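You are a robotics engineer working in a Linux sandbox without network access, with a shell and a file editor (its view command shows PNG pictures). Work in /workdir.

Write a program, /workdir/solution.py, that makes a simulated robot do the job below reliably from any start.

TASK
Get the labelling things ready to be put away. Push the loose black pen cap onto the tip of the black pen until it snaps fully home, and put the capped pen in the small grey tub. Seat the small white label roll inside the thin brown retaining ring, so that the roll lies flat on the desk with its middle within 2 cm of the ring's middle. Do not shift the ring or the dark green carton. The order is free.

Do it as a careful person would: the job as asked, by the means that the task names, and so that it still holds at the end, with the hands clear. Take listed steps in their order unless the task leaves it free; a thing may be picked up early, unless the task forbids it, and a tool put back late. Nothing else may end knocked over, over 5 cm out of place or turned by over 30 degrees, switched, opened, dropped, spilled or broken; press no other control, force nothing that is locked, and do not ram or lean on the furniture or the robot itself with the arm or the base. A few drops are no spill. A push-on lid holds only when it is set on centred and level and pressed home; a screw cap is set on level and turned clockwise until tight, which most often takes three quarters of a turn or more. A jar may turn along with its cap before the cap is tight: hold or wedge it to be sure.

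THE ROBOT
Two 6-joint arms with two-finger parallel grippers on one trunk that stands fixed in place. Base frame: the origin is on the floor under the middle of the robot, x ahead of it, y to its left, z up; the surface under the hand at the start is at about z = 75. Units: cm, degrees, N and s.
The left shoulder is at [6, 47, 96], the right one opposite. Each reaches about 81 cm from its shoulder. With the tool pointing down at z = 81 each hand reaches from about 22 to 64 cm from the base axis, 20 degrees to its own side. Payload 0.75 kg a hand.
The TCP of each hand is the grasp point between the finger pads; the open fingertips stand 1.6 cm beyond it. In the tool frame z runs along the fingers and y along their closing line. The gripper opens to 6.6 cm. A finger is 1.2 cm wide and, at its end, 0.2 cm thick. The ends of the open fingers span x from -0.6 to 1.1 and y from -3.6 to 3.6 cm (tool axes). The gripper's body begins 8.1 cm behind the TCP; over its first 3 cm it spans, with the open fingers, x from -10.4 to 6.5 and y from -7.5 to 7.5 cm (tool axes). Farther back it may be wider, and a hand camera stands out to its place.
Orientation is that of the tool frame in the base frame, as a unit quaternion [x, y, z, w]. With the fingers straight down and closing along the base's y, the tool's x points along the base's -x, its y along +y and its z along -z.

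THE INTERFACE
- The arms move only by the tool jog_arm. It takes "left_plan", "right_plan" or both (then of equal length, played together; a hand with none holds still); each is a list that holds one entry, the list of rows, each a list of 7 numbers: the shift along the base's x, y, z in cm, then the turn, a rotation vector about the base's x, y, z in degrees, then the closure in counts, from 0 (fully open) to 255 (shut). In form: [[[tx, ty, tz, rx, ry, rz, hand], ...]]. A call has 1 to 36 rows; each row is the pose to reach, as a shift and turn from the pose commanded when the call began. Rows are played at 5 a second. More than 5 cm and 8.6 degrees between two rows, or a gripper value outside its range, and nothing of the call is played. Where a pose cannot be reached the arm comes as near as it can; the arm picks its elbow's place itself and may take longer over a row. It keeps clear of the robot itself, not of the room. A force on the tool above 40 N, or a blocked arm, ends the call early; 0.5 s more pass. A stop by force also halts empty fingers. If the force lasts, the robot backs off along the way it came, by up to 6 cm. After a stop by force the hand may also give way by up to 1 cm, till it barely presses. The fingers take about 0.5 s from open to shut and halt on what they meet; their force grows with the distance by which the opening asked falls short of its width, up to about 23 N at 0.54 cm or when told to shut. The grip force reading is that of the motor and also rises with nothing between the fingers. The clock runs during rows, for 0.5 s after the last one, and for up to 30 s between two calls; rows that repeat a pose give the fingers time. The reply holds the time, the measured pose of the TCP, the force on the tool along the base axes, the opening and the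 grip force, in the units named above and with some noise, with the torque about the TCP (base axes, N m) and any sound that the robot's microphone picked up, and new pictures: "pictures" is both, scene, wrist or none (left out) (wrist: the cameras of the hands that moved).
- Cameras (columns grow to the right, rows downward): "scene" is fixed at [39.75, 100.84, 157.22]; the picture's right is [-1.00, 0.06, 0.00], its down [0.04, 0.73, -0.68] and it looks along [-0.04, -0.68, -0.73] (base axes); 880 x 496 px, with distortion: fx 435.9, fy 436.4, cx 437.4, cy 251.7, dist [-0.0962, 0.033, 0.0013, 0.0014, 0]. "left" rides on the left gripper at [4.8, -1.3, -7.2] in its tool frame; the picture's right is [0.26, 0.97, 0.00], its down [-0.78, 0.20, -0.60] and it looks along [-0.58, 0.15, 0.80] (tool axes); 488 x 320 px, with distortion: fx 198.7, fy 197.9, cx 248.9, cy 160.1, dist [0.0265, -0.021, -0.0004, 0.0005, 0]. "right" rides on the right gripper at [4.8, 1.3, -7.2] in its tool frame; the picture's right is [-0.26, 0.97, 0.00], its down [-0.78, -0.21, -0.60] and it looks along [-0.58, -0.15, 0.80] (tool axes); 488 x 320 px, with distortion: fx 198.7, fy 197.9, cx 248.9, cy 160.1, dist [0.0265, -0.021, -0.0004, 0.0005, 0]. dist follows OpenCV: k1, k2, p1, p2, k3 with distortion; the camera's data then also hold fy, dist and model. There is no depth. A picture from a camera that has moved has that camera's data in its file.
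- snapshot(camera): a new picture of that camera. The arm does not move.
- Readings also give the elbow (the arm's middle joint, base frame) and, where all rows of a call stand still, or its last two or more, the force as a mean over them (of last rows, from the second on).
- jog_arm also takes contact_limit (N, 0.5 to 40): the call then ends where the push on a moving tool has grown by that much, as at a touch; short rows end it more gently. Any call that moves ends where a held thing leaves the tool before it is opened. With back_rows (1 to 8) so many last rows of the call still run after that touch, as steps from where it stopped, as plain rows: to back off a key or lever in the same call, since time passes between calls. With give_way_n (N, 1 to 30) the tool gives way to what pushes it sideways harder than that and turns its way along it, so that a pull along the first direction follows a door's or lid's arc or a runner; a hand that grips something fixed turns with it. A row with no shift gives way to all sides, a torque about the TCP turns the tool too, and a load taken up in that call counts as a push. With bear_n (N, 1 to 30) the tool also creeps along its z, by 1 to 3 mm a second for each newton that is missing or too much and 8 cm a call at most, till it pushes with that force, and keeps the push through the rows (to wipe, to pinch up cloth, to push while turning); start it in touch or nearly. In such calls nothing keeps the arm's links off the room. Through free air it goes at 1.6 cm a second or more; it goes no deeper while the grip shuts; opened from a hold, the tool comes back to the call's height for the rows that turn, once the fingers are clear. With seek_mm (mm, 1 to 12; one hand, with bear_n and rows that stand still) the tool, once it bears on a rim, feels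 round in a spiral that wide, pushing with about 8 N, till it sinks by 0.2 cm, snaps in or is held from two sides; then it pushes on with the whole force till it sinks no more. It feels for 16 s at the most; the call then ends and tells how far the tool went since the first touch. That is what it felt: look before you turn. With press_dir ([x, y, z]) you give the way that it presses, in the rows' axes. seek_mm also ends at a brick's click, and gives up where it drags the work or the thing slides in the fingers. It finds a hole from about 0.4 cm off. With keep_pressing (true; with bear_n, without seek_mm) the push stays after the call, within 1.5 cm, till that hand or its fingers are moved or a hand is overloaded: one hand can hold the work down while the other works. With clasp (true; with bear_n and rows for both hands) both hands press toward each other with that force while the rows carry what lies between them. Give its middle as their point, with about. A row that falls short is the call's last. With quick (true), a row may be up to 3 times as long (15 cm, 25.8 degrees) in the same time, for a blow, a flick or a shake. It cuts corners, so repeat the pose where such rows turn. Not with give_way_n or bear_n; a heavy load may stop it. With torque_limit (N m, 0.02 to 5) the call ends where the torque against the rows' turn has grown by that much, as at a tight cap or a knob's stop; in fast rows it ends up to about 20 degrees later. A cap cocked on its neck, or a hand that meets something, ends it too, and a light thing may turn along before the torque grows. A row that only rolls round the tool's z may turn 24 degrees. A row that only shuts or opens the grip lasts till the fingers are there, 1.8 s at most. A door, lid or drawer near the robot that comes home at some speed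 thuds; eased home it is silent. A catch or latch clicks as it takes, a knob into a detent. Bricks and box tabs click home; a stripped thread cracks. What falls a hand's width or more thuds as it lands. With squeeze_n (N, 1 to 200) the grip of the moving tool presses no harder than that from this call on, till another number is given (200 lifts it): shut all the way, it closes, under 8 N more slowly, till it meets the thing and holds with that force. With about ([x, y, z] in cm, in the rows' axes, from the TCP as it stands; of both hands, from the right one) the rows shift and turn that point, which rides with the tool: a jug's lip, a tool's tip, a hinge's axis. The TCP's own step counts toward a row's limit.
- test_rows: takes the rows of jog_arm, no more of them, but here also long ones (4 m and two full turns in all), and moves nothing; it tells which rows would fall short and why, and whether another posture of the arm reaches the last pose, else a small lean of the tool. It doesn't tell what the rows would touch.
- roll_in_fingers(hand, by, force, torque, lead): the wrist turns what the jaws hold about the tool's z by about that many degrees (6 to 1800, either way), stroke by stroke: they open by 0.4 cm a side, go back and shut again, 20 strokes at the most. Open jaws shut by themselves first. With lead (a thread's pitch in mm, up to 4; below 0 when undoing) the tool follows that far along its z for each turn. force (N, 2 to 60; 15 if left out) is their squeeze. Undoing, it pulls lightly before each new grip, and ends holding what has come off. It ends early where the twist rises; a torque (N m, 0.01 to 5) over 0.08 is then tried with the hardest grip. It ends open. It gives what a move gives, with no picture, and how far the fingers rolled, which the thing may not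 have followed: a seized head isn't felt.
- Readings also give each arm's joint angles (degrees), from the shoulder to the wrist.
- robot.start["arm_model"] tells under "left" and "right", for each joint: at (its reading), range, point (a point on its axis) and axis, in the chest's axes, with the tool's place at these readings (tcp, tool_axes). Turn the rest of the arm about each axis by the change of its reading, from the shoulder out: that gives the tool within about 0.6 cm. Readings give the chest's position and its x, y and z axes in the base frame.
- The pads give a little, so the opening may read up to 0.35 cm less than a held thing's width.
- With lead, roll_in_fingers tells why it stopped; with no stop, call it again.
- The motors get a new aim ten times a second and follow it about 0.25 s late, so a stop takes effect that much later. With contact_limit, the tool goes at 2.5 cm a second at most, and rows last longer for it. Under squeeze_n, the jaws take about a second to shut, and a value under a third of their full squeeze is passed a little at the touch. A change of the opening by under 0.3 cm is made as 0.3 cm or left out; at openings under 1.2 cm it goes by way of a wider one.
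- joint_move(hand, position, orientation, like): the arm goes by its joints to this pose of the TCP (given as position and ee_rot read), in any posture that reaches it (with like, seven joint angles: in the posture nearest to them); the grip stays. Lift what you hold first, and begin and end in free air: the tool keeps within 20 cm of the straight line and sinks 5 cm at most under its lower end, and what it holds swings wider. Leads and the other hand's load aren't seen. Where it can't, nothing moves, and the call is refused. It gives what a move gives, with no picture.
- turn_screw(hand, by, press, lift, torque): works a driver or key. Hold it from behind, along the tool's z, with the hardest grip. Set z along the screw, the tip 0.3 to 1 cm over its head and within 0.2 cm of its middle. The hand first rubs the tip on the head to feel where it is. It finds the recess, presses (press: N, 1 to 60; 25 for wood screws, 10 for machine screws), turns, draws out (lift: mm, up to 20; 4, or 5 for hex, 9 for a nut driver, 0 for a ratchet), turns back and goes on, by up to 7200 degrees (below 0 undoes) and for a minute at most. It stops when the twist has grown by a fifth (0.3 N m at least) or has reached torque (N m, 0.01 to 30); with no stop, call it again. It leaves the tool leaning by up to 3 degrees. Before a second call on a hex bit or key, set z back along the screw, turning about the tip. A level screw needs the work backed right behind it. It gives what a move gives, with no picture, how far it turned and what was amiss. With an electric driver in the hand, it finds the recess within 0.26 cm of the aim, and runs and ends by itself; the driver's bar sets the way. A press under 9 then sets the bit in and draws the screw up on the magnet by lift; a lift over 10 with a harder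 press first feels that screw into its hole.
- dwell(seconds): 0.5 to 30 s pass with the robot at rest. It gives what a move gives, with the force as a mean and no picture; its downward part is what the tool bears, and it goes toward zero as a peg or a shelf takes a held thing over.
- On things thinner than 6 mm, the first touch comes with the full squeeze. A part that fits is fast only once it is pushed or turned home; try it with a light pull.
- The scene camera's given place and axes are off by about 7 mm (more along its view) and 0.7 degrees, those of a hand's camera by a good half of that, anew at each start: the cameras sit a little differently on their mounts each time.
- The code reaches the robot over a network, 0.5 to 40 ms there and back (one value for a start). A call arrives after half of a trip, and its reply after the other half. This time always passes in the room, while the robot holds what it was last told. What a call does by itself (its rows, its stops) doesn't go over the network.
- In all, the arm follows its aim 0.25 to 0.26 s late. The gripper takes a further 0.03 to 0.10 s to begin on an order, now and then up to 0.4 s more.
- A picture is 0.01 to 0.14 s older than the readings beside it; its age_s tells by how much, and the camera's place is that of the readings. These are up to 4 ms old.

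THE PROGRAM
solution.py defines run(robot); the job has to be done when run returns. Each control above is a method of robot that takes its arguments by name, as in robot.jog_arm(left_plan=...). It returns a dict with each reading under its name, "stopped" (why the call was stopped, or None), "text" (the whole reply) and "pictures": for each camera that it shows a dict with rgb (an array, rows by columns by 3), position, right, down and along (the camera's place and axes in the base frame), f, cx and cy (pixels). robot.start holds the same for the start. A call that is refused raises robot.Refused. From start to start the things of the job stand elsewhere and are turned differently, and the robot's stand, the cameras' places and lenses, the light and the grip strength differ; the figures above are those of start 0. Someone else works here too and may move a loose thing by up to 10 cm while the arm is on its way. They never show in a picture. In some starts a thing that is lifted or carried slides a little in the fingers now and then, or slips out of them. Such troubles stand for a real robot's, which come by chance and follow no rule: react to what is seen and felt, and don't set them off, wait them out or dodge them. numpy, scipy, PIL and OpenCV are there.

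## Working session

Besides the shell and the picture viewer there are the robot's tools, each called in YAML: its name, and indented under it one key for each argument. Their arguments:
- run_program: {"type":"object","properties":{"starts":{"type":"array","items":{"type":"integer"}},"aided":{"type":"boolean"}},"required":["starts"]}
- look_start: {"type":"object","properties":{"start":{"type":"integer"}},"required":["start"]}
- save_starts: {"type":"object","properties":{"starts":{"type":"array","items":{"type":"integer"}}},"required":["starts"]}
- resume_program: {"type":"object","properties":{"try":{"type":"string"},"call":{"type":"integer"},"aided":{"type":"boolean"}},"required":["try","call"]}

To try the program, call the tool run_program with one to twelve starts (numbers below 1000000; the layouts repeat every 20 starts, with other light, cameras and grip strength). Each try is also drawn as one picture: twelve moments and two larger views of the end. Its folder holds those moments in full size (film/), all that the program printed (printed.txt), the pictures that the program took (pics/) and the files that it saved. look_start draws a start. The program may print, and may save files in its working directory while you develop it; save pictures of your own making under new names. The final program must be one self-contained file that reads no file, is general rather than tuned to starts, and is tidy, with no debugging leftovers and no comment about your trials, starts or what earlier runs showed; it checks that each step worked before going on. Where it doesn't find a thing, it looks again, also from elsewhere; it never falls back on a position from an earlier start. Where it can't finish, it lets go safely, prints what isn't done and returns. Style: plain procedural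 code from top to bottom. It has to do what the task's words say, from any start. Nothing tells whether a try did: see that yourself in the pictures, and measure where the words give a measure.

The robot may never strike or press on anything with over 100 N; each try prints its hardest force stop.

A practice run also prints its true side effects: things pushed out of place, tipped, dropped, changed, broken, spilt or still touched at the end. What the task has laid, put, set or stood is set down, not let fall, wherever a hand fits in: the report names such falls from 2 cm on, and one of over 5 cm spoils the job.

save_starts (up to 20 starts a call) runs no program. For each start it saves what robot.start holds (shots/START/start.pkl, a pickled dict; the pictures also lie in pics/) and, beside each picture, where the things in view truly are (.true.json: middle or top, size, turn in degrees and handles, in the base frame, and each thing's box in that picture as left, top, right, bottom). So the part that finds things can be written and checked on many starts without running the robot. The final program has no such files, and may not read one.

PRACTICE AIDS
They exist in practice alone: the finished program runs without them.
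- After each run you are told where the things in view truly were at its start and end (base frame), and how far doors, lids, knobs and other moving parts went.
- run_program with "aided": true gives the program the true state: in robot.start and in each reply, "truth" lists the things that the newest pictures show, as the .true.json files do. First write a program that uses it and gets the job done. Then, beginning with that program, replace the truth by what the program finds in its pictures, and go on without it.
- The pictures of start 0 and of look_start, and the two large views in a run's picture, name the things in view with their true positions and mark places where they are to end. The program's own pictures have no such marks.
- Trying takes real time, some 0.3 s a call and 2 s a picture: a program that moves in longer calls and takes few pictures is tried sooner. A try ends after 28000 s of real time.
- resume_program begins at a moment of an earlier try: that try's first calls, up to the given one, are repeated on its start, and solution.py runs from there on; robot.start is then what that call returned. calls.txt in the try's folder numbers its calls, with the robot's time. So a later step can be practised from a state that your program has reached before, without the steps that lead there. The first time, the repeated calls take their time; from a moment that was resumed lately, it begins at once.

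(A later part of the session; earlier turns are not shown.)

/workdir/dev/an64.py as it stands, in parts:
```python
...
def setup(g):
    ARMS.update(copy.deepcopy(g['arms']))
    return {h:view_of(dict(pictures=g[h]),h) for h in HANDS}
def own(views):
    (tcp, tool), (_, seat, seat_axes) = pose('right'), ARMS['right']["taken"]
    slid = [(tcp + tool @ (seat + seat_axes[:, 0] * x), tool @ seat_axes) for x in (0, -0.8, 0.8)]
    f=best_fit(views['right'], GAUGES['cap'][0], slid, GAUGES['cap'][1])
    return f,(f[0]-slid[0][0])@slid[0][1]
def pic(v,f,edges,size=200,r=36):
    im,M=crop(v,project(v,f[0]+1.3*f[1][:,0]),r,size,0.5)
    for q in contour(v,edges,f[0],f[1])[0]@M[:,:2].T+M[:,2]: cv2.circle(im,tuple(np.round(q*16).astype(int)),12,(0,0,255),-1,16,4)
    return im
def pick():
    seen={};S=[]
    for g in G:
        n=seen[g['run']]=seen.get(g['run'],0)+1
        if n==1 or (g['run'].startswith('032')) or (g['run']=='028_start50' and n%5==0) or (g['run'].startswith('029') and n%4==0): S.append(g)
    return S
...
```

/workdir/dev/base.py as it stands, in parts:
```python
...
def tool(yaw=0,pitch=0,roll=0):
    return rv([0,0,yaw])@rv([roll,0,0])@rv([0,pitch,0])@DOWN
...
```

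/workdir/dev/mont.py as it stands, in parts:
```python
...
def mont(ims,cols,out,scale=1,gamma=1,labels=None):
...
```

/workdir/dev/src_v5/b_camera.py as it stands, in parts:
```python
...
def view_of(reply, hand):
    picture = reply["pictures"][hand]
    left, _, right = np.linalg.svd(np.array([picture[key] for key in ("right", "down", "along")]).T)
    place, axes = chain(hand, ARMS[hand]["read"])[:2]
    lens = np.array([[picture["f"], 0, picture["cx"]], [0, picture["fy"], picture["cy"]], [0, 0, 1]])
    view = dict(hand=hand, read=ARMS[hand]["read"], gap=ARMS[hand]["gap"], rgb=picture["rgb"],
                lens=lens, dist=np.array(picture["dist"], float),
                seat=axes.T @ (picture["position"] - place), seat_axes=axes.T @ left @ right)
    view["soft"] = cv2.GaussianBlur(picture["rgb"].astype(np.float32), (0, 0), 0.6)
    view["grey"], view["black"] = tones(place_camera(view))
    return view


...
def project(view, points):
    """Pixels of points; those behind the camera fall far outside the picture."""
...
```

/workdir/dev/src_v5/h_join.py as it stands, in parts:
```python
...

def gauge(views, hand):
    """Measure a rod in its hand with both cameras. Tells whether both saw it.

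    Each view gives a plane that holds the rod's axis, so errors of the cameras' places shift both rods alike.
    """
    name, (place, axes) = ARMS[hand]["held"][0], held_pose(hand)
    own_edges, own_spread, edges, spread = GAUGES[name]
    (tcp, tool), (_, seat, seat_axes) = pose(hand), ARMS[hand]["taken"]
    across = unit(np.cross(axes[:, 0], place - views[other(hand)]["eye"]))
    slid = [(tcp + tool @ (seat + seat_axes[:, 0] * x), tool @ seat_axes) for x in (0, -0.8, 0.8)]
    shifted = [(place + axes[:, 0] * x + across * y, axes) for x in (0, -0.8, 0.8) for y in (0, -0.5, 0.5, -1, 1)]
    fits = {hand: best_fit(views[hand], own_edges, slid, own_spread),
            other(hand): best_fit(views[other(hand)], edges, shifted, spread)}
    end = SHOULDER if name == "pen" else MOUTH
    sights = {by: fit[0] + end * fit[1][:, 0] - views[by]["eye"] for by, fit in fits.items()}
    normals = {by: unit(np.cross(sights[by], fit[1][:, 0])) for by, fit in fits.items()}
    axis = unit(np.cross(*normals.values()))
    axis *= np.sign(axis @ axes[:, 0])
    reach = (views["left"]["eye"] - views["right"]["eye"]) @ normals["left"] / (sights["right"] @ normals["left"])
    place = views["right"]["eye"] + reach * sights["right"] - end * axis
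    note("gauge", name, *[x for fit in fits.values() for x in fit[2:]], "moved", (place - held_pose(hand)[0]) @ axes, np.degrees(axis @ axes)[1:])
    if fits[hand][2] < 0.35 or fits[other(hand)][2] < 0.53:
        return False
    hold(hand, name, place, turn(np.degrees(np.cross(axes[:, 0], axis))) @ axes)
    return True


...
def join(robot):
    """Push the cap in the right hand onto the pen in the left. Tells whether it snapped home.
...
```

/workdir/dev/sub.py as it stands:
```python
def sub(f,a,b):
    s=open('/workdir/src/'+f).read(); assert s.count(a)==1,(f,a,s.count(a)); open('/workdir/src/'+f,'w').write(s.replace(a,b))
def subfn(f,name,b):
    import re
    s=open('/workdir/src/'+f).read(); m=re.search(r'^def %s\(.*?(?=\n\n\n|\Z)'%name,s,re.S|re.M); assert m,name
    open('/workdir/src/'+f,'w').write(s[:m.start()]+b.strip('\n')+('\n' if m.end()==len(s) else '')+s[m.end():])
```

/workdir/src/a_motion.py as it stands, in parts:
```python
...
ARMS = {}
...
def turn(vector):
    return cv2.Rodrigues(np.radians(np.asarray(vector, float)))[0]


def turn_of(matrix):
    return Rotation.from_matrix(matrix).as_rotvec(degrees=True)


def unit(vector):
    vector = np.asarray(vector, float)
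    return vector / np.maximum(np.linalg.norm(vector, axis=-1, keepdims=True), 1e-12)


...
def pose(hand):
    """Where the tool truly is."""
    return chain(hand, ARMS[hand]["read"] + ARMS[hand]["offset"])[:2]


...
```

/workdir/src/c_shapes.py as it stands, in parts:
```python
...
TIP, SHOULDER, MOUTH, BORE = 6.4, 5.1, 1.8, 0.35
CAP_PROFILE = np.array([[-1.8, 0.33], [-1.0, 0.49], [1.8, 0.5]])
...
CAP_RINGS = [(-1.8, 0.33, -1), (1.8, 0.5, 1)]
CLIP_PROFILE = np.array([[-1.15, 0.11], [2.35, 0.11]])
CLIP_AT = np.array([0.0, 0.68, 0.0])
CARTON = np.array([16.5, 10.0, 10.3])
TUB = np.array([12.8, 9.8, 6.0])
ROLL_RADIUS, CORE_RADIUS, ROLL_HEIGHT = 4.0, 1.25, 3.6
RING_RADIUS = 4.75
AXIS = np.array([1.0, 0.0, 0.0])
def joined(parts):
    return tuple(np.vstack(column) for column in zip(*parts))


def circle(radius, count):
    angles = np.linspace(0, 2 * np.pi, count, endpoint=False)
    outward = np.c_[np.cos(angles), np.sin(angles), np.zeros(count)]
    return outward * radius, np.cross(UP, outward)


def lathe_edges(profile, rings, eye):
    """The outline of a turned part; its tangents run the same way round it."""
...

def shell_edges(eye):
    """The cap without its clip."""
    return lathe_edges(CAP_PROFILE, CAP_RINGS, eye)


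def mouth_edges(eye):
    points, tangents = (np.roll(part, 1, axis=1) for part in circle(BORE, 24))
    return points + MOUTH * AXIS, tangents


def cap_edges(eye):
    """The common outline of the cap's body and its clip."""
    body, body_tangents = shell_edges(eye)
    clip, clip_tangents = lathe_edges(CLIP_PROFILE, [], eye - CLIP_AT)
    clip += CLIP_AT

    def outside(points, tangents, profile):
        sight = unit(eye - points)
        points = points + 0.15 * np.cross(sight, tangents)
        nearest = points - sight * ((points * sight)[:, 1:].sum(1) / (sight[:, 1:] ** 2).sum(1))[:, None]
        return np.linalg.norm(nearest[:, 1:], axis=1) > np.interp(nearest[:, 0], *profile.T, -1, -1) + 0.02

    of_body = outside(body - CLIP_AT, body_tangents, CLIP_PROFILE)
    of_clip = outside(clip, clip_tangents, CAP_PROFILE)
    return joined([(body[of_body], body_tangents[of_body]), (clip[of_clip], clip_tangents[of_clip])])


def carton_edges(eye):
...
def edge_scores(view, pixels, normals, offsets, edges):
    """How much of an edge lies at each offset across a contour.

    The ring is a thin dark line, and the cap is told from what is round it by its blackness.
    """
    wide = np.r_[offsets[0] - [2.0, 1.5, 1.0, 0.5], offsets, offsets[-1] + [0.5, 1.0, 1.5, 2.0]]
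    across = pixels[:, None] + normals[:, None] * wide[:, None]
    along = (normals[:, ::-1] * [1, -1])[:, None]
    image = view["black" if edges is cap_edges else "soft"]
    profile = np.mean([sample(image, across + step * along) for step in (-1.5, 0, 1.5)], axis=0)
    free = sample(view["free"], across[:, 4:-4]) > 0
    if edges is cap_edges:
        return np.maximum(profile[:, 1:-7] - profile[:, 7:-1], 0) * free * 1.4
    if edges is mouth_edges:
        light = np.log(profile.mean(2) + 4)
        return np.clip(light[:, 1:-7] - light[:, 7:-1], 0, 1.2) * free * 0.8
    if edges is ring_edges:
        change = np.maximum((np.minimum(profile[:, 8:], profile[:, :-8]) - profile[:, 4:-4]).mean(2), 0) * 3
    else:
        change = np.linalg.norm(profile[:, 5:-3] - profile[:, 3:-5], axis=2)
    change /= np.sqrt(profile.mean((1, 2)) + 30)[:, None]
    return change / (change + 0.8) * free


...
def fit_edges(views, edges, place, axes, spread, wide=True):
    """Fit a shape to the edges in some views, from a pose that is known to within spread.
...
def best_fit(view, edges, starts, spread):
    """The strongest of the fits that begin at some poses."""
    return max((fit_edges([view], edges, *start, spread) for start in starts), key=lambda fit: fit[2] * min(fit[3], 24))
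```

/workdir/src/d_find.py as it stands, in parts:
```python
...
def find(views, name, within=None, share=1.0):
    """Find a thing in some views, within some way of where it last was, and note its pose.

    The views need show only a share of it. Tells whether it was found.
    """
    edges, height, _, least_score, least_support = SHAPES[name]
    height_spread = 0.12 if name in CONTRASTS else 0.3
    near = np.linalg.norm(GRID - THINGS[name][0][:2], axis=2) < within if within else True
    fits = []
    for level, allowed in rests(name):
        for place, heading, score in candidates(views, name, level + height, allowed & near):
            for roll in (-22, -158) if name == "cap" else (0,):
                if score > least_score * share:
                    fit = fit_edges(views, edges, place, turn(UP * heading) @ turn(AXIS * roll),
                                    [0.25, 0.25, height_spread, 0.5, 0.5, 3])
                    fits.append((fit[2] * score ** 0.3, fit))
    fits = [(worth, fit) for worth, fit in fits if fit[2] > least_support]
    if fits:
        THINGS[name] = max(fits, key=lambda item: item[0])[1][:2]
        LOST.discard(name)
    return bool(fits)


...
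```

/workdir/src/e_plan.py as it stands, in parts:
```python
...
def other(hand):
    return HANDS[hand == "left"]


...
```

View /workdir/v/a.png

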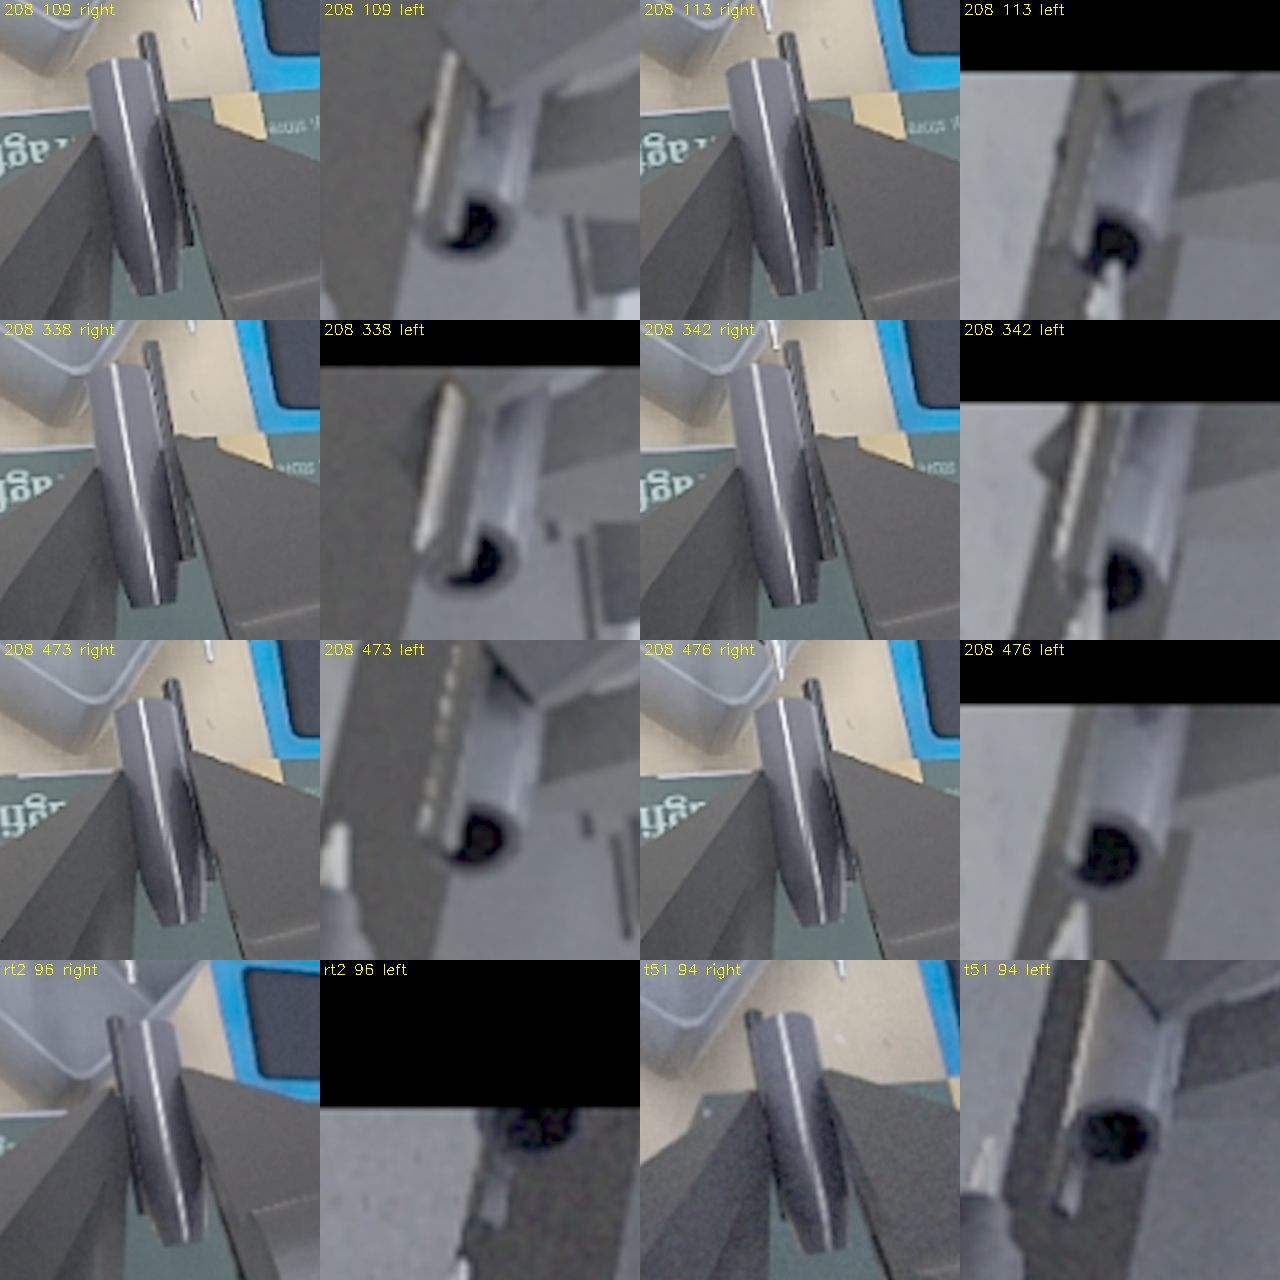

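```bash
cd /workdir/dev; cat > an68.py <<'E'
from an64 import *
import time
S=pick()
def clipped(eye): return cap_edges(eye)
def var(V,opening,spread,rolls,zs,ys=(0,)):
    v=dict(V['right'])
    if opening: v['soft']=cv2.morphologyEx(v['soft'],cv2.MORPH_OPEN,np.ones((opening,opening),np.uint8))
    (tcp, tool), (_, seat, seat_axes) = pose('right'), ARMS['right']["taken"]
    p0,a0=tcp+tool@seat,tool@seat_axes
    up=unit(v['eye']-p0-1.8*a0[:,0])
    F=[]
    for x in (0,-0.8,0.8):
      for r in rolls:
        for z in zs:
            F.append(fit_edges([v],clipped,p0+a0[:,0]*x+up*z-a0@turn(AXIS*r)@CLIP_AT*0.15,a0@turn(AXIS*r),spread))
    F.sort(key=lambda f:-f[2]*min(f[3],24))
    P=[project(v,f[0]+1.8*f[1][:,0]) for f in F]
    f=F[0]; d=(f[0]+1.8*f[1][:,0]-p0)@a0-[1.8,0,0]
    rival=max([F[k][2]*min(F[k][3],24)/24 for k in range(len(F)) if np.linalg.norm(P[k]-P[0])>3] or [0])
    o=own(V)[0]; dp=P[0]-project(v,o[0]+1.8*o[1][:,0])
    return f,'%.2f/%.2f x%+.2f y%+.2f z%+.2f r%4d px%+5.1f%+5.1f'%(f[2],rival,*d,turn_of(a0.T@f[1])[0],*dp)
if __name__=='__main__':
  ims=[];lab=[]
  t=time.time()
  for g in S:
    V=setup(g)
    R=[var(V,*a) for a in [(4,[0.3,0.12,0.12,12,0.1,1],(-30,20,160,210),(0,0.7)),(5,[0.3,0.12,0.12,15,0.1,1],(-20,200),(0,0.7))]]
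    print('%-14s %3d gap %.2f'%(g['run'],g['call'],ARMS['right']['gap']),' | '.join(r[1] for r in R))
    ims.append(pic(V['right'],R[0][0],clipped,160)); lab.append('%s %d %.2f'%(g['run'].split('start')[1],g['call'],R[0][0][2]))
  mont(ims,9,'/workdir/v/a.png',labels=lab); print((time.time()-t)/len(S))
E
python3 an68.py
```

```text
024_start16     69 gap 1.09 0.72/0.53 x-0.17 y-0.04 z+0.07 r -30 px +1.0 +0.9 | 0.72/0.52 x-0.11 y-0.01 z+0.07 r -29 px +0.2 -0.1
024_start17     72 gap 1.13 0.81/0.57 x-0.05 y-0.19 z+0.00 r -22 px +1.0 +0.8 | 0.75/0.60 x+0.01 y-0.17 z+0.00 r -19 px +0.2 -0.1
024_start19     77 gap 1.06 0.76/0.62 x-0.08 y-0.04 z+0.17 r-139 px +0.7 -0.3 | 0.76/0.65 x-0.03 y-0.08 z+0.20 r -29 px +1.1 -1.6
024_start6      70 gap 1.08 0.62/0.55 x-0.07 y-0.05 z+0.09 r -39 px +1.4 +0.8 | 0.63/0.52 x-0.02 y-0.01 z+0.08 r -38 px +0.6 +0.2
025_start1      99 gap 0.90 0.74/0.41 x-0.03 y-0.01 z+0.45 r-122 px +0.8 +0.8 | 0.73/0.00 x+0.09 y+0.04 z+0.25 r -41 px +0.3 +0.4
025_start2      96 gap 1.12 0.53/0.48 x-0.06 y-0.07 z+0.10 r -29 px +1.1 +1.1 | 0.56/0.52 x-0.00 y-0.03 z+0.08 r -27 px +0.3 +0.4
025_start3     113 gap 1.08 0.74/0.48 x-0.14 y-0.18 z+0.06 r -29 px +1.0 +0.9 | 0.73/0.57 x-0.09 y-0.16 z+0.10 r -26 px +0.3 +0.0
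025_start4      93 gap 1.10 0.74/0.50 x-0.02 y+0.05 z-0.15 r 154 px +0.3 +1.3 | 0.70/0.54 x+0.03 y+0.09 z-0.10 r-150 px -0.8 +0.3
025_start5      71 gap 1.10 0.72/0.50 x-0.01 y-0.13 z-0.05 r -36 px +1.7 +1.0 | 0.74/0.38 x+0.03 y-0.13 z-0.02 r -31 px +1.3 +0.1
025_start8      77 gap 1.09 0.62/0.56 x-0.07 y-0.02 z+0.21 r -32 px +1.2 +1.6 | 0.64/0.46 x-0.02 y+0.01 z+0.25 r -31 px +0.4 +0.6
026_start25     72 gap 1.12 0.64/0.39 x-0.16 y-0.06 z+0.02 r -26 px +1.2 +1.0 | 0.64/0.61 x-0.10 y-0.03 z+0.02 r -23 px +0.4 +0.0
026_start32     93 gap 0.88 0.59/0.44 x+0.03 y-0.05 z+0.05 r -39 px +1.6 +0.6 | 0.53/0.40 x+0.11 y-0.07 z+0.02 r -31 px +1.8 -0.6
026_start34     77 gap 1.13 0.74/0.57 x-0.12 y-0.15 z+0.14 r -28 px +1.2 +1.0 | 0.76/0.56 x-0.06 y-0.12 z+0.14 r -25 px +0.5 +0.1
026_start35     70 gap 1.12 0.71/0.57 x-0.07 y-0.08 z-0.08 r  45 px +1.7 +0.9 | 0.76/0.57 x-0.07 y-0.04 z+0.02 r -22 px +0.3 -0.0
026_start39     77 gap 1.10 0.68/0.55 x-0.04 y-0.10 z+0.15 r -25 px +1.1 -1.2 | 0.65/0.52 x+0.02 y-0.07 z+0.15 r -36 px +0.3 -2.2
028_start41     70 gap 1.10 0.76/0.66 x-0.10 y-0.08 z+0.10 r -26 px +1.3 +1.0 | 0.78/0.66 x-0.03 y-0.05 z+0.08 r -24 px +0.4 +0.1
028_start43     72 gap 1.09 0.71/0.46 x-0.18 y-0.11 z+0.14 r -36 px +1.4 +1.0 | 0.74/0.55 x-0.11 y-0.08 z+0.14 r -33 px +0.7 +0.0
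028_start44     72 gap 1.11 0.73/0.55 x-0.06 y-0.05 z+0.02 r -28 px +0.9 +0.8 | 0.74/0.60 x-0.01 y-0.02 z+0.02 r -27 px +0.1 -0.1
028_start46     75 gap 1.13 0.58/0.53 x-0.12 y-0.09 z-0.07 r  35 px +2.2 +1.2 | 0.58/0.56 x-0.07 y-0.02 z+0.01 r -23 px +0.6 +0.0
028_start47     71 gap 0.91 0.69/0.48 x-0.08 y-0.08 z+0.01 r -45 px +1.1 +0.7 | 0.71/0.51 x-0.02 y-0.04 z+0.02 r -44 px +0.0 -0.3
028_start49     74 gap 1.06 0.74/0.55 x-0.01 y-0.02 z+0.18 r -37 px +1.4 +1.2 | 0.76/0.02 x+0.04 y+0.01 z+0.21 r -37 px +0.5 +0.2
028_start50     83 gap 1.05 0.55/0.50 x-0.06 y-0.03 z+0.18 r -39 px +0.3 -4.0 | 0.57/0.55 x-0.03 y-0.02 z+0.65 r -18 px -2.2 -8.7
028_start50    163 gap 0.88 0.55/0.55 x-0.02 y+0.02 z+0.13 r -40 px +1.5 +1.5 | 0.56/0.47 x+0.04 y+0.08 z+0.14 r -16 px -0.0 +0.5
028_start50    308 gap 0.88 0.58/0.56 x-0.47 y+0.13 z+0.59 r-133 px +1.5+16.3 | 0.55/0.53 x-0.42 y+0.14 z+0.61 r-154 px +1.1+15.0
028_start50    425 gap 0.88 0.56/0.43 x-0.54 y+0.10 z+0.62 r-146 px +1.6+14.7 | 0.57/0.48 x-0.49 y+0.13 z+0.63 r-150 px +0.8+13.7
028_start50    521 gap 0.86 0.67/0.66 x-0.09 y+0.25 z-0.18 r-138 px -1.5 +2.4 | 0.74/0.40 x-0.04 y+0.14 z-0.23 r -19 px +0.5 +1.4
028_start50    657 gap 0.88 0.44/0.35 x-0.77 y-0.24 z+0.62 r  20 px +5.2 +2.8 | 0.38/0.36 x-0.73 y-0.23 z+0.67 r -19 px +4.4 +1.5
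028_start52     73 gap 0.89 0.56/0.46 x-0.02 y-0.05 z+0.14 r -41 px +1.4 +0.7 | 0.53/0.45 x+0.06 y-0.02 z+0.13 r -39 px +0.5 -0.4
029_start42     74 gap 1.11 0.62/0.46 x-0.15 y-0.02 z-0.00 r -41 px +1.0 +1.0 | 0.59/0.41 x-0.08 y+0.02 z-0.02 r -28 px +0.1 +0.1
029_start42    100 gap 1.11 0.61/0.51 x-0.13 y-0.03 z-0.02 r -30 px +0.9 +1.0 | 0.60/0.42 x-0.07 y-0.00 z-0.03 r -27 px +0.2 +0.1
029_start45     72 gap 0.93 0.80/0.00 x-0.32 y-0.05 z+0.69 r -40 px +1.2 +1.5 | 0.80/0.00 x+0.08 y+0.11 z+0.07 r -36 px +0.1 +0.2
029_start45     98 gap 0.93 0.81/0.00 x+0.03 y+0.12 z+0.03 r-126 px +0.4 +1.1 | 0.79/0.00 x-0.27 y+0.00 z+0.67 r -40 px +0.2 +0.7
029_start48     72 gap 0.94 0.69/0.50 x-0.14 y-0.04 z+0.11 r -44 px +1.1 +0.9 | 0.67/0.51 x-0.09 y+0.00 z+0.13 r -43 px +0.1 -0.0
029_start48    105 gap 0.90 0.72/0.51 x-0.14 y-0.05 z+0.15 r-125 px +0.8 +1.0 | 0.73/0.51 x-0.08 y-0.02 z+0.15 r -42 px +0.1 +0.0
029_start48    235 gap 0.90 0.68/0.49 x-0.10 y-0.02 z+0.07 r -41 px +1.3 +0.9 | 0.69/0.47 x-0.05 y+0.02 z+0.10 r -42 px +0.2 -0.1
029_start50    100 gap 1.11 0.67/0.52 x-0.11 y-0.10 z+0.11 r -26 px +1.2 +0.2 | 0.66/0.55 x-0.05 y-0.07 z+0.11 r -23 px +0.5 -0.8
029_start51     74 gap 1.12 0.71/0.57 x-0.12 y-0.07 z-0.04 r -24 px +1.3 +1.0 | 0.69/0.55 x-0.07 y-0.04 z-0.04 r -23 px +0.5 +0.0
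029_start51    103 gap 1.12 0.71/0.55 x-0.11 y-0.09 z-0.06 r -25 px +1.2 +1.0 | 0.72/0.55 x-0.05 y-0.06 z-0.05 r -23 px +0.4 +0.0
029_start52    109 gap 0.89 0.61/0.41 x-0.08 y-0.00 z+0.16 r -39 px +1.3 +0.4 | 0.58/0.34 x-0.02 y+0.03 z+0.17 r -37 px +0.5 -0.6
030_start51     94 gap 1.07 0.69/0.56 x-0.11 y-0.00 z+0.07 r -35 px +1.0 +0.7 | 0.70/0.48 x-0.05 y+0.03 z+0.08 r -34 px +0.1 -0.3
030_start52     79 gap 0.89 0.54/0.44 x-0.17 y-0.13 z+0.58 r -39 px +1.7 -2.0 | 0.45/0.45 x-0.04 y-0.03 z+0.12 r -34 px +1.1 -0.5
030_start53     82 gap 0.90 0.79/0.00 x-0.01 y-0.03 z+0.11 r -41 px +1.0 +1.1 | 0.79/0.00 x+0.02 y-0.02 z+0.17 r -40 px +0.4 +0.1
030_start54     75 gap 1.09 0.71/0.50 x-0.15 y-0.10 z+0.10 r -37 px +1.2 +0.9 | 0.73/0.51 x-0.08 y-0.07 z+0.08 r -33 px +0.6 -0.0
030_start55     76 gap 0.92 0.74/0.33 x-0.13 y+0.05 z+0.59 r-121 px +0.7 +1.5 | 0.71/0.32 x-0.08 y+0.07 z+0.60 r -42 px +0.0 +0.5
030_start56     74 gap 0.90 0.69/0.38 x+0.03 y+0.06 z+0.10 r -39 px +1.0 +1.1 | 0.64/0.00 x-0.20 y-0.01 z+0.68 r -40 px +0.3 +0.5
032_start208   109 gap 1.08 0.70/0.48 x+0.01 y+0.15 z+0.61 r 155 px -7.5 +2.3 | 0.67/0.49 x+0.06 y+0.19 z+0.62 r-148 px -8.5 +1.4
032_start208   113 gap 1.08 0.70/0.54 x+0.00 y+0.16 z+0.61 r 156 px -2.7+10.3 | 0.68/0.51 x+0.06 y+0.20 z+0.62 r-148 px -3.7 +9.3
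032_start208   159 gap 1.08 0.68/0.47 x+0.02 y+0.14 z+0.61 r 156 px -8.3 -0.6 | 0.63/0.48 x+0.07 y+0.17 z+0.62 r-146 px -9.1 -1.6
032_start208   163 gap 1.08 0.66/0.47 x+0.03 y+0.12 z+0.63 r 156 px -8.4 -1.5 | 0.63/0.47 x+0.08 y+0.15 z+0.65 r-148 px -9.4 -2.4
032_start208   206 gap 1.08 0.75/0.51 x+0.00 y+0.14 z+0.61 r 156 px-15.1-30.5 | 0.65/0.49 x+0.05 y+0.17 z+0.62 r-147 px-15.8-31.4
032_start208   215 gap 1.08 0.67/0.49 x+0.02 y+0.20 z+0.63 r 152 px -8.5 +3.3 | 0.59/0.46 x+0.06 y+0.12 z+0.65 r -26 px -7.0 +1.8
032_start208   251 gap 1.08 0.74/0.55 x+0.05 y+0.16 z+0.59 r 153 px -2.6 +9.4 | 0.72/0.51 x+0.10 y+0.20 z+0.59 r-146 px -3.6 +8.5
032_start208   338 gap 1.12 0.64/0.48 x-0.11 y+0.15 z+0.61 r 159 px -7.8 -1.9 | 0.62/0.45 x-0.06 y+0.18 z+0.64 r-152 px -9.0 -3.0
032_start208   342 gap 1.12 0.66/0.50 x-0.12 y+0.13 z+0.63 r-150 px -3.7 +9.2 | 0.65/0.47 x-0.06 y+0.17 z+0.63 r-152 px -4.8 +8.3
032_start208   375 gap 1.12 0.67/0.49 x-0.08 y+0.17 z+0.54 r 157 px -7.7 -1.4 | 0.63/0.48 x-0.03 y+0.21 z+0.57 r-150 px -8.9 -2.4
032_start208   383 gap 1.12 0.64/0.51 x-0.11 y+0.14 z+0.62 r-148 px -7.9 -2.0 | 0.62/0.48 x-0.05 y+0.19 z+0.59 r-150 px -8.8 -2.5
032_start208   473 gap 1.08 0.62/0.50 x+0.09 y+0.13 z+0.05 r-143 px +0.7 +1.2 | 0.63/0.50 x+0.17 y+0.18 z+0.04 r-144 px -0.5 +0.1
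032_start208   476 gap 1.08 0.66/0.52 x+0.09 y+0.15 z+0.05 r-142 px +0.6 +1.2 | 0.66/0.50 x+0.16 y+0.19 z+0.05 r-144 px -0.5 +0.2
0.4150421331668722
```

View /workdir/v/a.png

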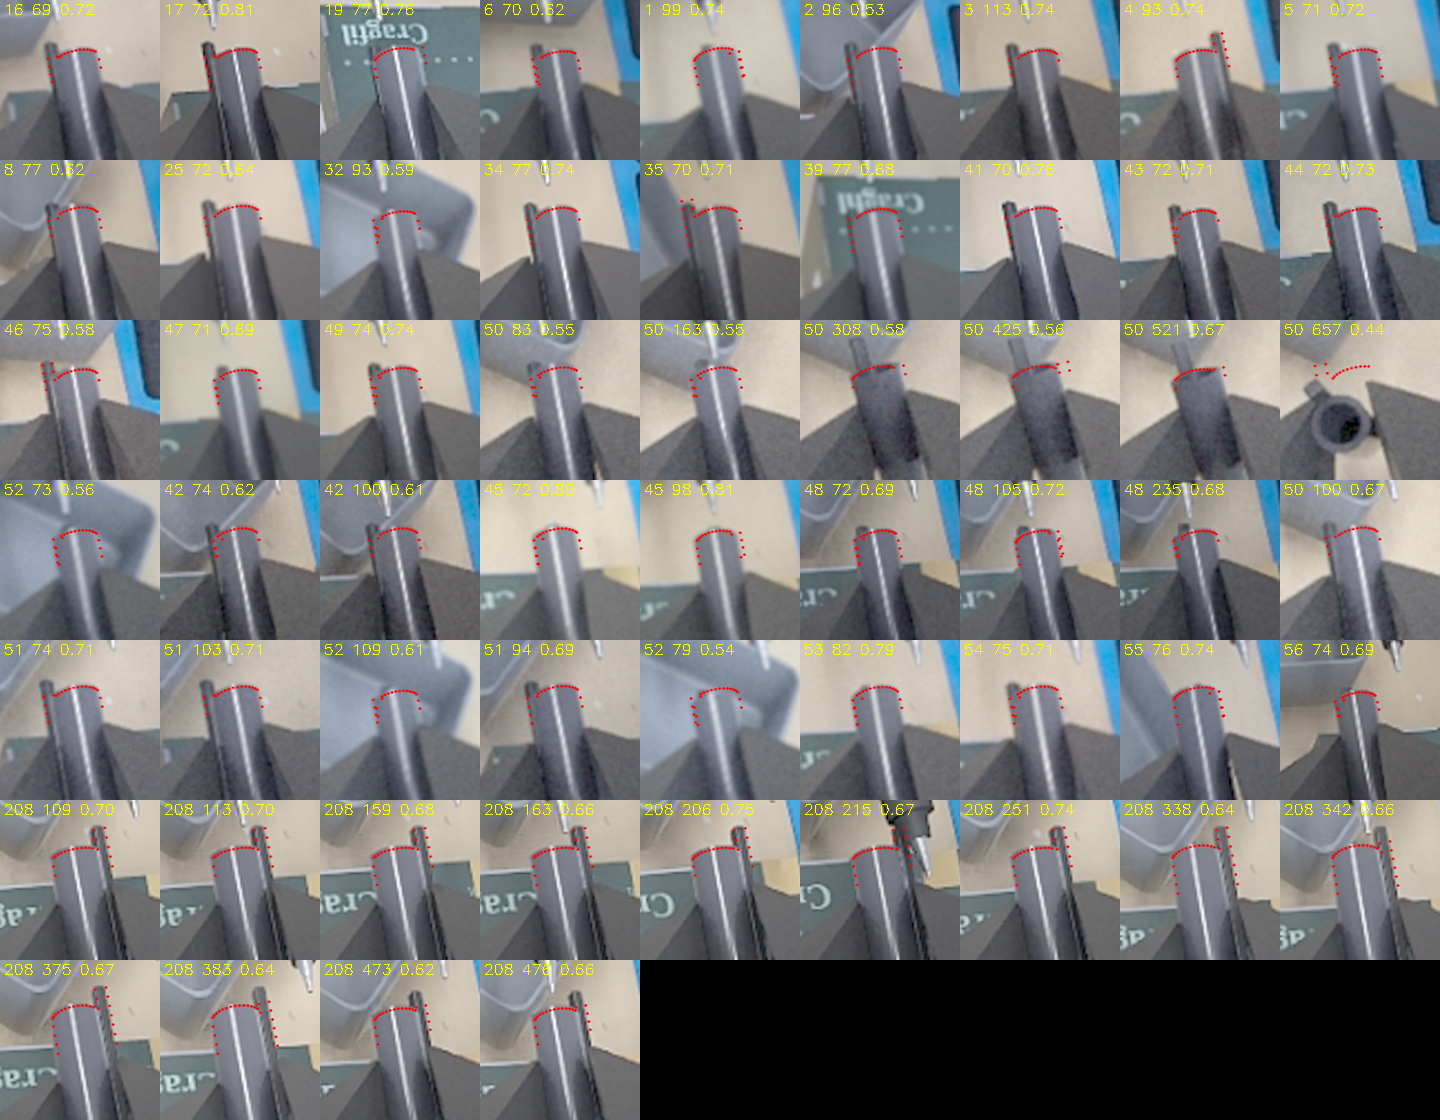

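```bash
cd /workdir/dev; cp -r ../src src_v6; cat sub.py; python3 - <<'E'
from sub import *
sub('c_shapes.py','''CLIP_AT = np.array([0.0, 0.68, 0.0])
''','''CLIP_AT = np.array([0.0, 0.68, 0.0])
CLIP_END = np.array([[MOUTH, 0.25], [2.8, 0.25]])
# A cap rests on its clip, to one side or the other.
CLIP_ROLLS = (-22, -158)
''')
subfn('c_shapes.py','shell_edges','''def clear_of(profile, points, eye):
    """Whether an eye's lines of sight to some points pass by a turned part."""
    sight = unit(eye - points)
    nearest = points - sight * ((points * sight)[:, 1:].sum(1) / (sight[:, 1:] ** 2).sum(1))[:, None]
    return np.linalg.norm(nearest[:, 1:], axis=1) > np.interp(nearest[:, 0], *profile.T, -1, -1) + 0.02
''')
subfn('c_shapes.py','mouth_edges','''def mouth_edges(eye):
    """The edge of the cap's bore, as far as the clip leaves it in sight."""
    points, tangents = (np.roll(part, 1, axis=1) for part in circle(BORE, 32))
    points = points + MOUTH * AXIS
    shown = clear_of(CLIP_END, points - CLIP_AT, eye - CLIP_AT)
    return points[shown], tangents[shown]
''')
subfn('c_shapes.py','cap_edges','''def cap_edges(eye):
    """The common outline of the cap's body and its clip."""
    parts = []
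    for profile, rings, at, other_profile, other_at in ((CAP_PROFILE, CAP_RINGS, 0, CLIP_PROFILE, CLIP_AT),
                                                        (CLIP_PROFILE, [], CLIP_AT, CAP_PROFILE, 0)):
        points, tangents = lathe_edges(profile, rings, eye - at)
        points = points + at
        beside = points + 0.15 * np.cross(unit(eye - points), tangents)
        shown = clear_of(other_profile, beside - other_at, eye - other_at)
        parts.append((points[shown], tangents[shown]))
    return joined(parts)


def held_cap_edges(eye):
    """The same outline, to be sought from close by in a picture without its highlights."""
    return cap_edges(eye)
''')
sub('c_shapes.py','''view["black" if edges is cap_edges else "soft"]''','''view[{cap_edges: "black", held_cap_edges: "matt"}.get(edges, "soft")]''')
sub('b_camera.py','''    view["grey"], view["black"] = tones''','''    view["matt"] = cv2.morphologyEx(view["soft"], cv2.MORPH_OPEN, np.ones((5, 5), np.uint8))
    view["grey"], view["black"] = tones''')
sub('d_find.py','''in (-22, -158) if''','''in CLIP_ROLLS if''')
E
grep -n "shell_edges\|light = cv2.morph" ../src/*.py; grep -h " press \| thread " ../runs/0{26,28,29,30}_*/notes.txt | awk '{ if ($2=="thread") {d=$3; s=$NF; n=0} else { if(n==0) printf "\n thr %s(st %s):", d, s; printf " %s",$4; n++} }' | awk 'NF>3' | head -60
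```

```text
def sub(f,a,b):
    s=open('/workdir/src/'+f).read(); assert s.count(a)==1,(f,a,s.count(a)); open('/workdir/src/'+f,'w').write(s.replace(a,b))
def subfn(f,name,b):
    import re
    s=open('/workdir/src/'+f).read(); m=re.search(r'^def %s\(.*?(?=\n\n\n|\Z)'%name,s,re.S|re.M); assert m,name
    open('/workdir/src/'+f,'w').write(s[:m.start()]+b.strip('\n')+('\n' if m.end()==len(s) else '')+s[m.end():])
../src/b_camera.py:29:    light = cv2.morphologyEx(view["soft"].mean(2), cv2.MORPH_OPEN, np.ones((5, 5), np.uint8))
../src/h_join.py:10:          "cap": (shell_edges, [0.3, 0.08, 0.02, 0, 0.1, 1.0], mouth_edges, [0.3, 0.3, 0.3, 0, 0.1, 0.1])}
 thr 5.61(st 0): 5.14 5.15 5.13 5.06
 thr 5.48(st 0): 5.22 5.22 5.18 5.19 5.06
 thr 5.44(st 0): 5.29 5.24 5.26 5.26 5.15
 thr 5.48(st 5): 5.2 5.23 5.2 5.07
 thr 5.55(st 0): 5.21 5.19 5.2 5.09
 thr 5.47(st 0): 5.22 5.22 5.23 5.1
 thr 5.5(st 0): 5.21 5.17 5.18 5.06
 thr 5.5(st 0): 5.22 5.2 5.19 5.09
 thr 5.5(st 0): 5.28 5.23 5.21 5.1
 thr 5.46(st 0): 5.21 5.21 5.18 5.2 5.11
 thr 5.44(st 0): 5.2 5.21 5.15 5.09
 thr 5.53(st 0): 5.23 5.19 5.17 5.16 5.08 5.05 5.06 5.08
 thr 5.61(st 13): 5.57 5.57 5.55 5.44 5.43 5.44 5.47 5.47
 thr 5.61(st 13): 5.57 5.55 5.57 5.58 5.49 5.45 5.48 5.5
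 thr 5.58(st 0): 5.23 5.22 5.25 5.2 5.13 5.11 5.09 5.14
 thr 5.57(st 13): 5.39 5.36 5.31 5.25 5.23 5.18 5.18 5.21
 thr 5.49(st 0): 5.27 5.26 5.26 5.16
 thr 5.43(st 0): 5.16 5.14 5.16 5.07
 thr 5.7(st 0): 5.26 5.24 5.23 5.14
 thr 5.64(st 0): 5.24 5.24 5.12
 thr 5.53(st 0): 5.25 5.23 5.22 5.16
 thr 5.44(st 7): 5.41 5.39 5.35
 thr 5.44(st 0): 5.26 5.26 5.26 5.16
 thr 5.65(st 0): 5.26 5.25 5.24 5.27 5.15
 thr 5.59(st 0): 5.18 5.19 5.14 5.1
 thr 5.59(st 0): 5.21 5.18 5.17 5.08
 thr 5.55(st 4): 5.26 5.29 5.21 5.13
 thr 5.56(st 0): 5.2 5.17 5.18 5.1
```

```bash
cd /workdir/dev; python3 - <<'E'
from sub import *
sub('b_camera.py','''    light = cv2.morphologyEx(view["soft"].mean(2), cv2.MORPH_OPEN, np.ones((5, 5), np.uint8))
''','''    light = view["matt"].mean(2)
''')
sub('h_join.py','''(shell_edges, [0.3, 0.08, 0.02, 0, 0.1, 1.0], mouth_edges''','''(held_cap_edges, [0.3, 0.12, 0.12, 12, 0.1, 1.0], mouth_edges''')
sub('h_join.py','''def gauge(views, hand):''','''def seats(hand):
    """Poses that a rod may have come to since it was taken; a cap may also ride up between the fingers."""
    (tcp, tool), (name, seat, axes) = pose(hand), ARMS[hand]["taken"]
    rises, rolls = ((0, 0.6), CLIP_ROLLS) if name == "cap" else ((0,), (0,))
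    return [(tcp + tool @ (seat + axes @ [slide, 0, rise]), tool @ axes @ turn(AXIS * roll))
            for slide in (0, -0.8, 0.8) for rise in rises for roll in rolls]


def gauge(views, hand):''')
sub('h_join.py','''    (tcp, tool), (_, seat, seat_axes) = pose(hand), ARMS[hand]["taken"]
    across = unit(np.cross(axes[:, 0], place - views[other(hand)]["eye"]))
    slid = [(tcp + tool @ (seat + seat_axes[:, 0] * x), tool @ seat_axes) for x in (0, -0.8, 0.8)]
    shifted = [(place + axes[:, 0] * x + across * y, axes) for x in (0, -0.8, 0.8) for y in (0, -0.5, 0.5, -1, 1)]
    fits = {hand: best_fit(views[hand], own_edges, slid, own_spread),
            other(hand): best_fit(views[other(hand)], edges, shifted, spread)}
''','''    fits = {hand: best_fit(views[hand], own_edges, seats(hand), own_spread)}
    rolled = axes @ turn(AXIS * turn_of(axes.T @ fits[hand][1]))
    across = unit(np.cross(axes[:, 0], place - views[other(hand)]["eye"]))
    shifted = [(place + axes[:, 0] * x + across * y, rolled) for x in (0, -0.8, 0.8) for y in (0, -0.5, 0.5, -1, 1)]
    fits[other(hand)] = best_fit(views[other(hand)], edges, shifted, spread)
''')
E
cat > an69.py <<'E'
"""whole cap gauge on all logged pairs, against what the run had"""
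from an64 import *
import ld
rec=[]
_bf=best_fit
def bf(*a): rec.append(_bf(*a)); return rec[-1]
gauge.__globals__['best_fit']=bf; gauge.__globals__['note']=lambda *a:None
ims=[];lab=[];D=[]
for g in G:
    if g['run']=='028_start50' and g['call']>200: continue
    V=setup(g); rec.clear(); before=ARMS['right']['held']
    ok=gauge(V,'right'); new=ARMS['right']['held']; old=g['after']['right']['held']
    d=(new[1]+1.8*new[2][:,0]-old[1]-1.8*old[2][:,0])@old[2]; t=g['arms']['right']['taken']
    okold=not np.allclose(before[1],old[1])
    if ok and okold and not g['run'].startswith('032'): D.append(d)
    if not ok or not okold or np.abs(d).max()>0.12 or g['run'].startswith('032'):
        print(g['run'],g['call'],okold,ok,'%.2f %d %.2f %d'%(*rec[0][2:],*rec[1][2:]),d,'seat',(new[1]-t[1])@t[2],'roll %d'%turn_of((pose('right')[1]@t[2]).T@rec[0][1])[0])
        ims+=[pic(V['right'],rec[0],held_cap_edges,140),pic(V['left'],rec[1],mouth_edges,140,24)]; lab+=['%s %d'%(g['run'].split('start')[1],g['call']),'%.2f'%rec[1][2]]
D=np.array(D); print(len(D),D.mean(0),D.std(0))
mont(ims,10,'/workdir/v/a.png',labels=lab)
E
python3 an69.py
```

```text
025_start2 96 False True 0.58 34 0.73 16 [-0.18 -0.07  0.42] seat [-0.18 -0.07  0.42] roll -27
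028_start50 83 True True 0.52 36 0.90 32 [0.42 0.03 0.01] seat [-0.06 -0.01  0.68] roll -21
028_start50 86 True True 0.58 34 0.91 32 [0.15 0.03 0.01] seat [-0.03  0.    0.63] roll -19
028_start50 112 True True 0.53 32 0.91 32 [0.28 0.04 0.  ] seat [-0.22  0.03  0.64] roll -31
028_start50 115 True True 0.51 31 0.93 32 [ 0.29  0.08 -0.  ] seat [-0.25  0.03  0.66] roll -19
028_start50 172 True True 0.53 31 0.94 32 [ 0.52  0.12 -0.01] seat [-0.03  0.01  0.61] roll -24
030_start52 79 True True 0.57 27 0.91 32 [ 0.14 -0.04 -0.01] seat [-0.07 -0.06  0.46] roll -38
030_start52 82 True True 0.54 27 0.87 32 [ 0.12 -0.03 -0.02] seat [-0.03 -0.04  0.39] roll -38
032_start208 109 True True 0.65 34 0.95 15 [ 0.03  0.4  -0.01] seat [-0.01  0.17  0.78] roll -150
032_start208 113 False True 0.68 34 0.74 18 [ 0.06  0.43 -0.09] seat [0.01 0.2  0.7 ] roll -150
032_start208 159 True True 0.63 35 0.90 18 [ 0.17  0.4  -0.02] seat [0.01 0.16 0.72] roll -149
032_start208 163 False True 0.63 35 0.78 18 [0.17 0.37 0.06] seat [0.   0.14 0.79] roll -150
032_start208 206 True True 0.65 35 0.96 18 [1.53 0.45 0.11] seat [0.   0.18 0.6 ] roll -149
032_start208 215 False False 0.59 34 0.31 32 [-0.  0. -0.] seat [-1.52 -0.22  0.33] roll -26
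032_start208 251 False False 0.72 35 0.31 19 [ 0. -0.  0.] seat [-1.52 -0.22  0.33] roll -147
032_start208 338 True True 0.59 35 0.92 14 [0.19 0.36 0.08] seat [-0.16  0.17  0.78] roll -153
032_start208 342 False True 0.62 36 0.83 17 [0.2  0.36 0.05] seat [-0.15  0.16  0.76] roll -153
032_start208 375 False True 0.63 36 0.58 17 [ 0.2   0.39 -0.08] seat [-0.14  0.2   0.64] roll -151
032_start208 383 False True 0.63 37 0.84 16 [0.2  0.37 0.17] seat [-0.14  0.14  0.86] roll -151
032_start208 473 True True 0.60 33 0.95 17 [ 0.01  0.03 -0.04] seat [0.01 0.15 0.33] roll -146
032_start208 476 True True 0.64 34 0.92 20 [ 0.04  0.05 -0.12] seat [0.03 0.16 0.28] roll -145
90 [ 0.02 -0.    0.  ] [0.09 0.03 0.02]
```

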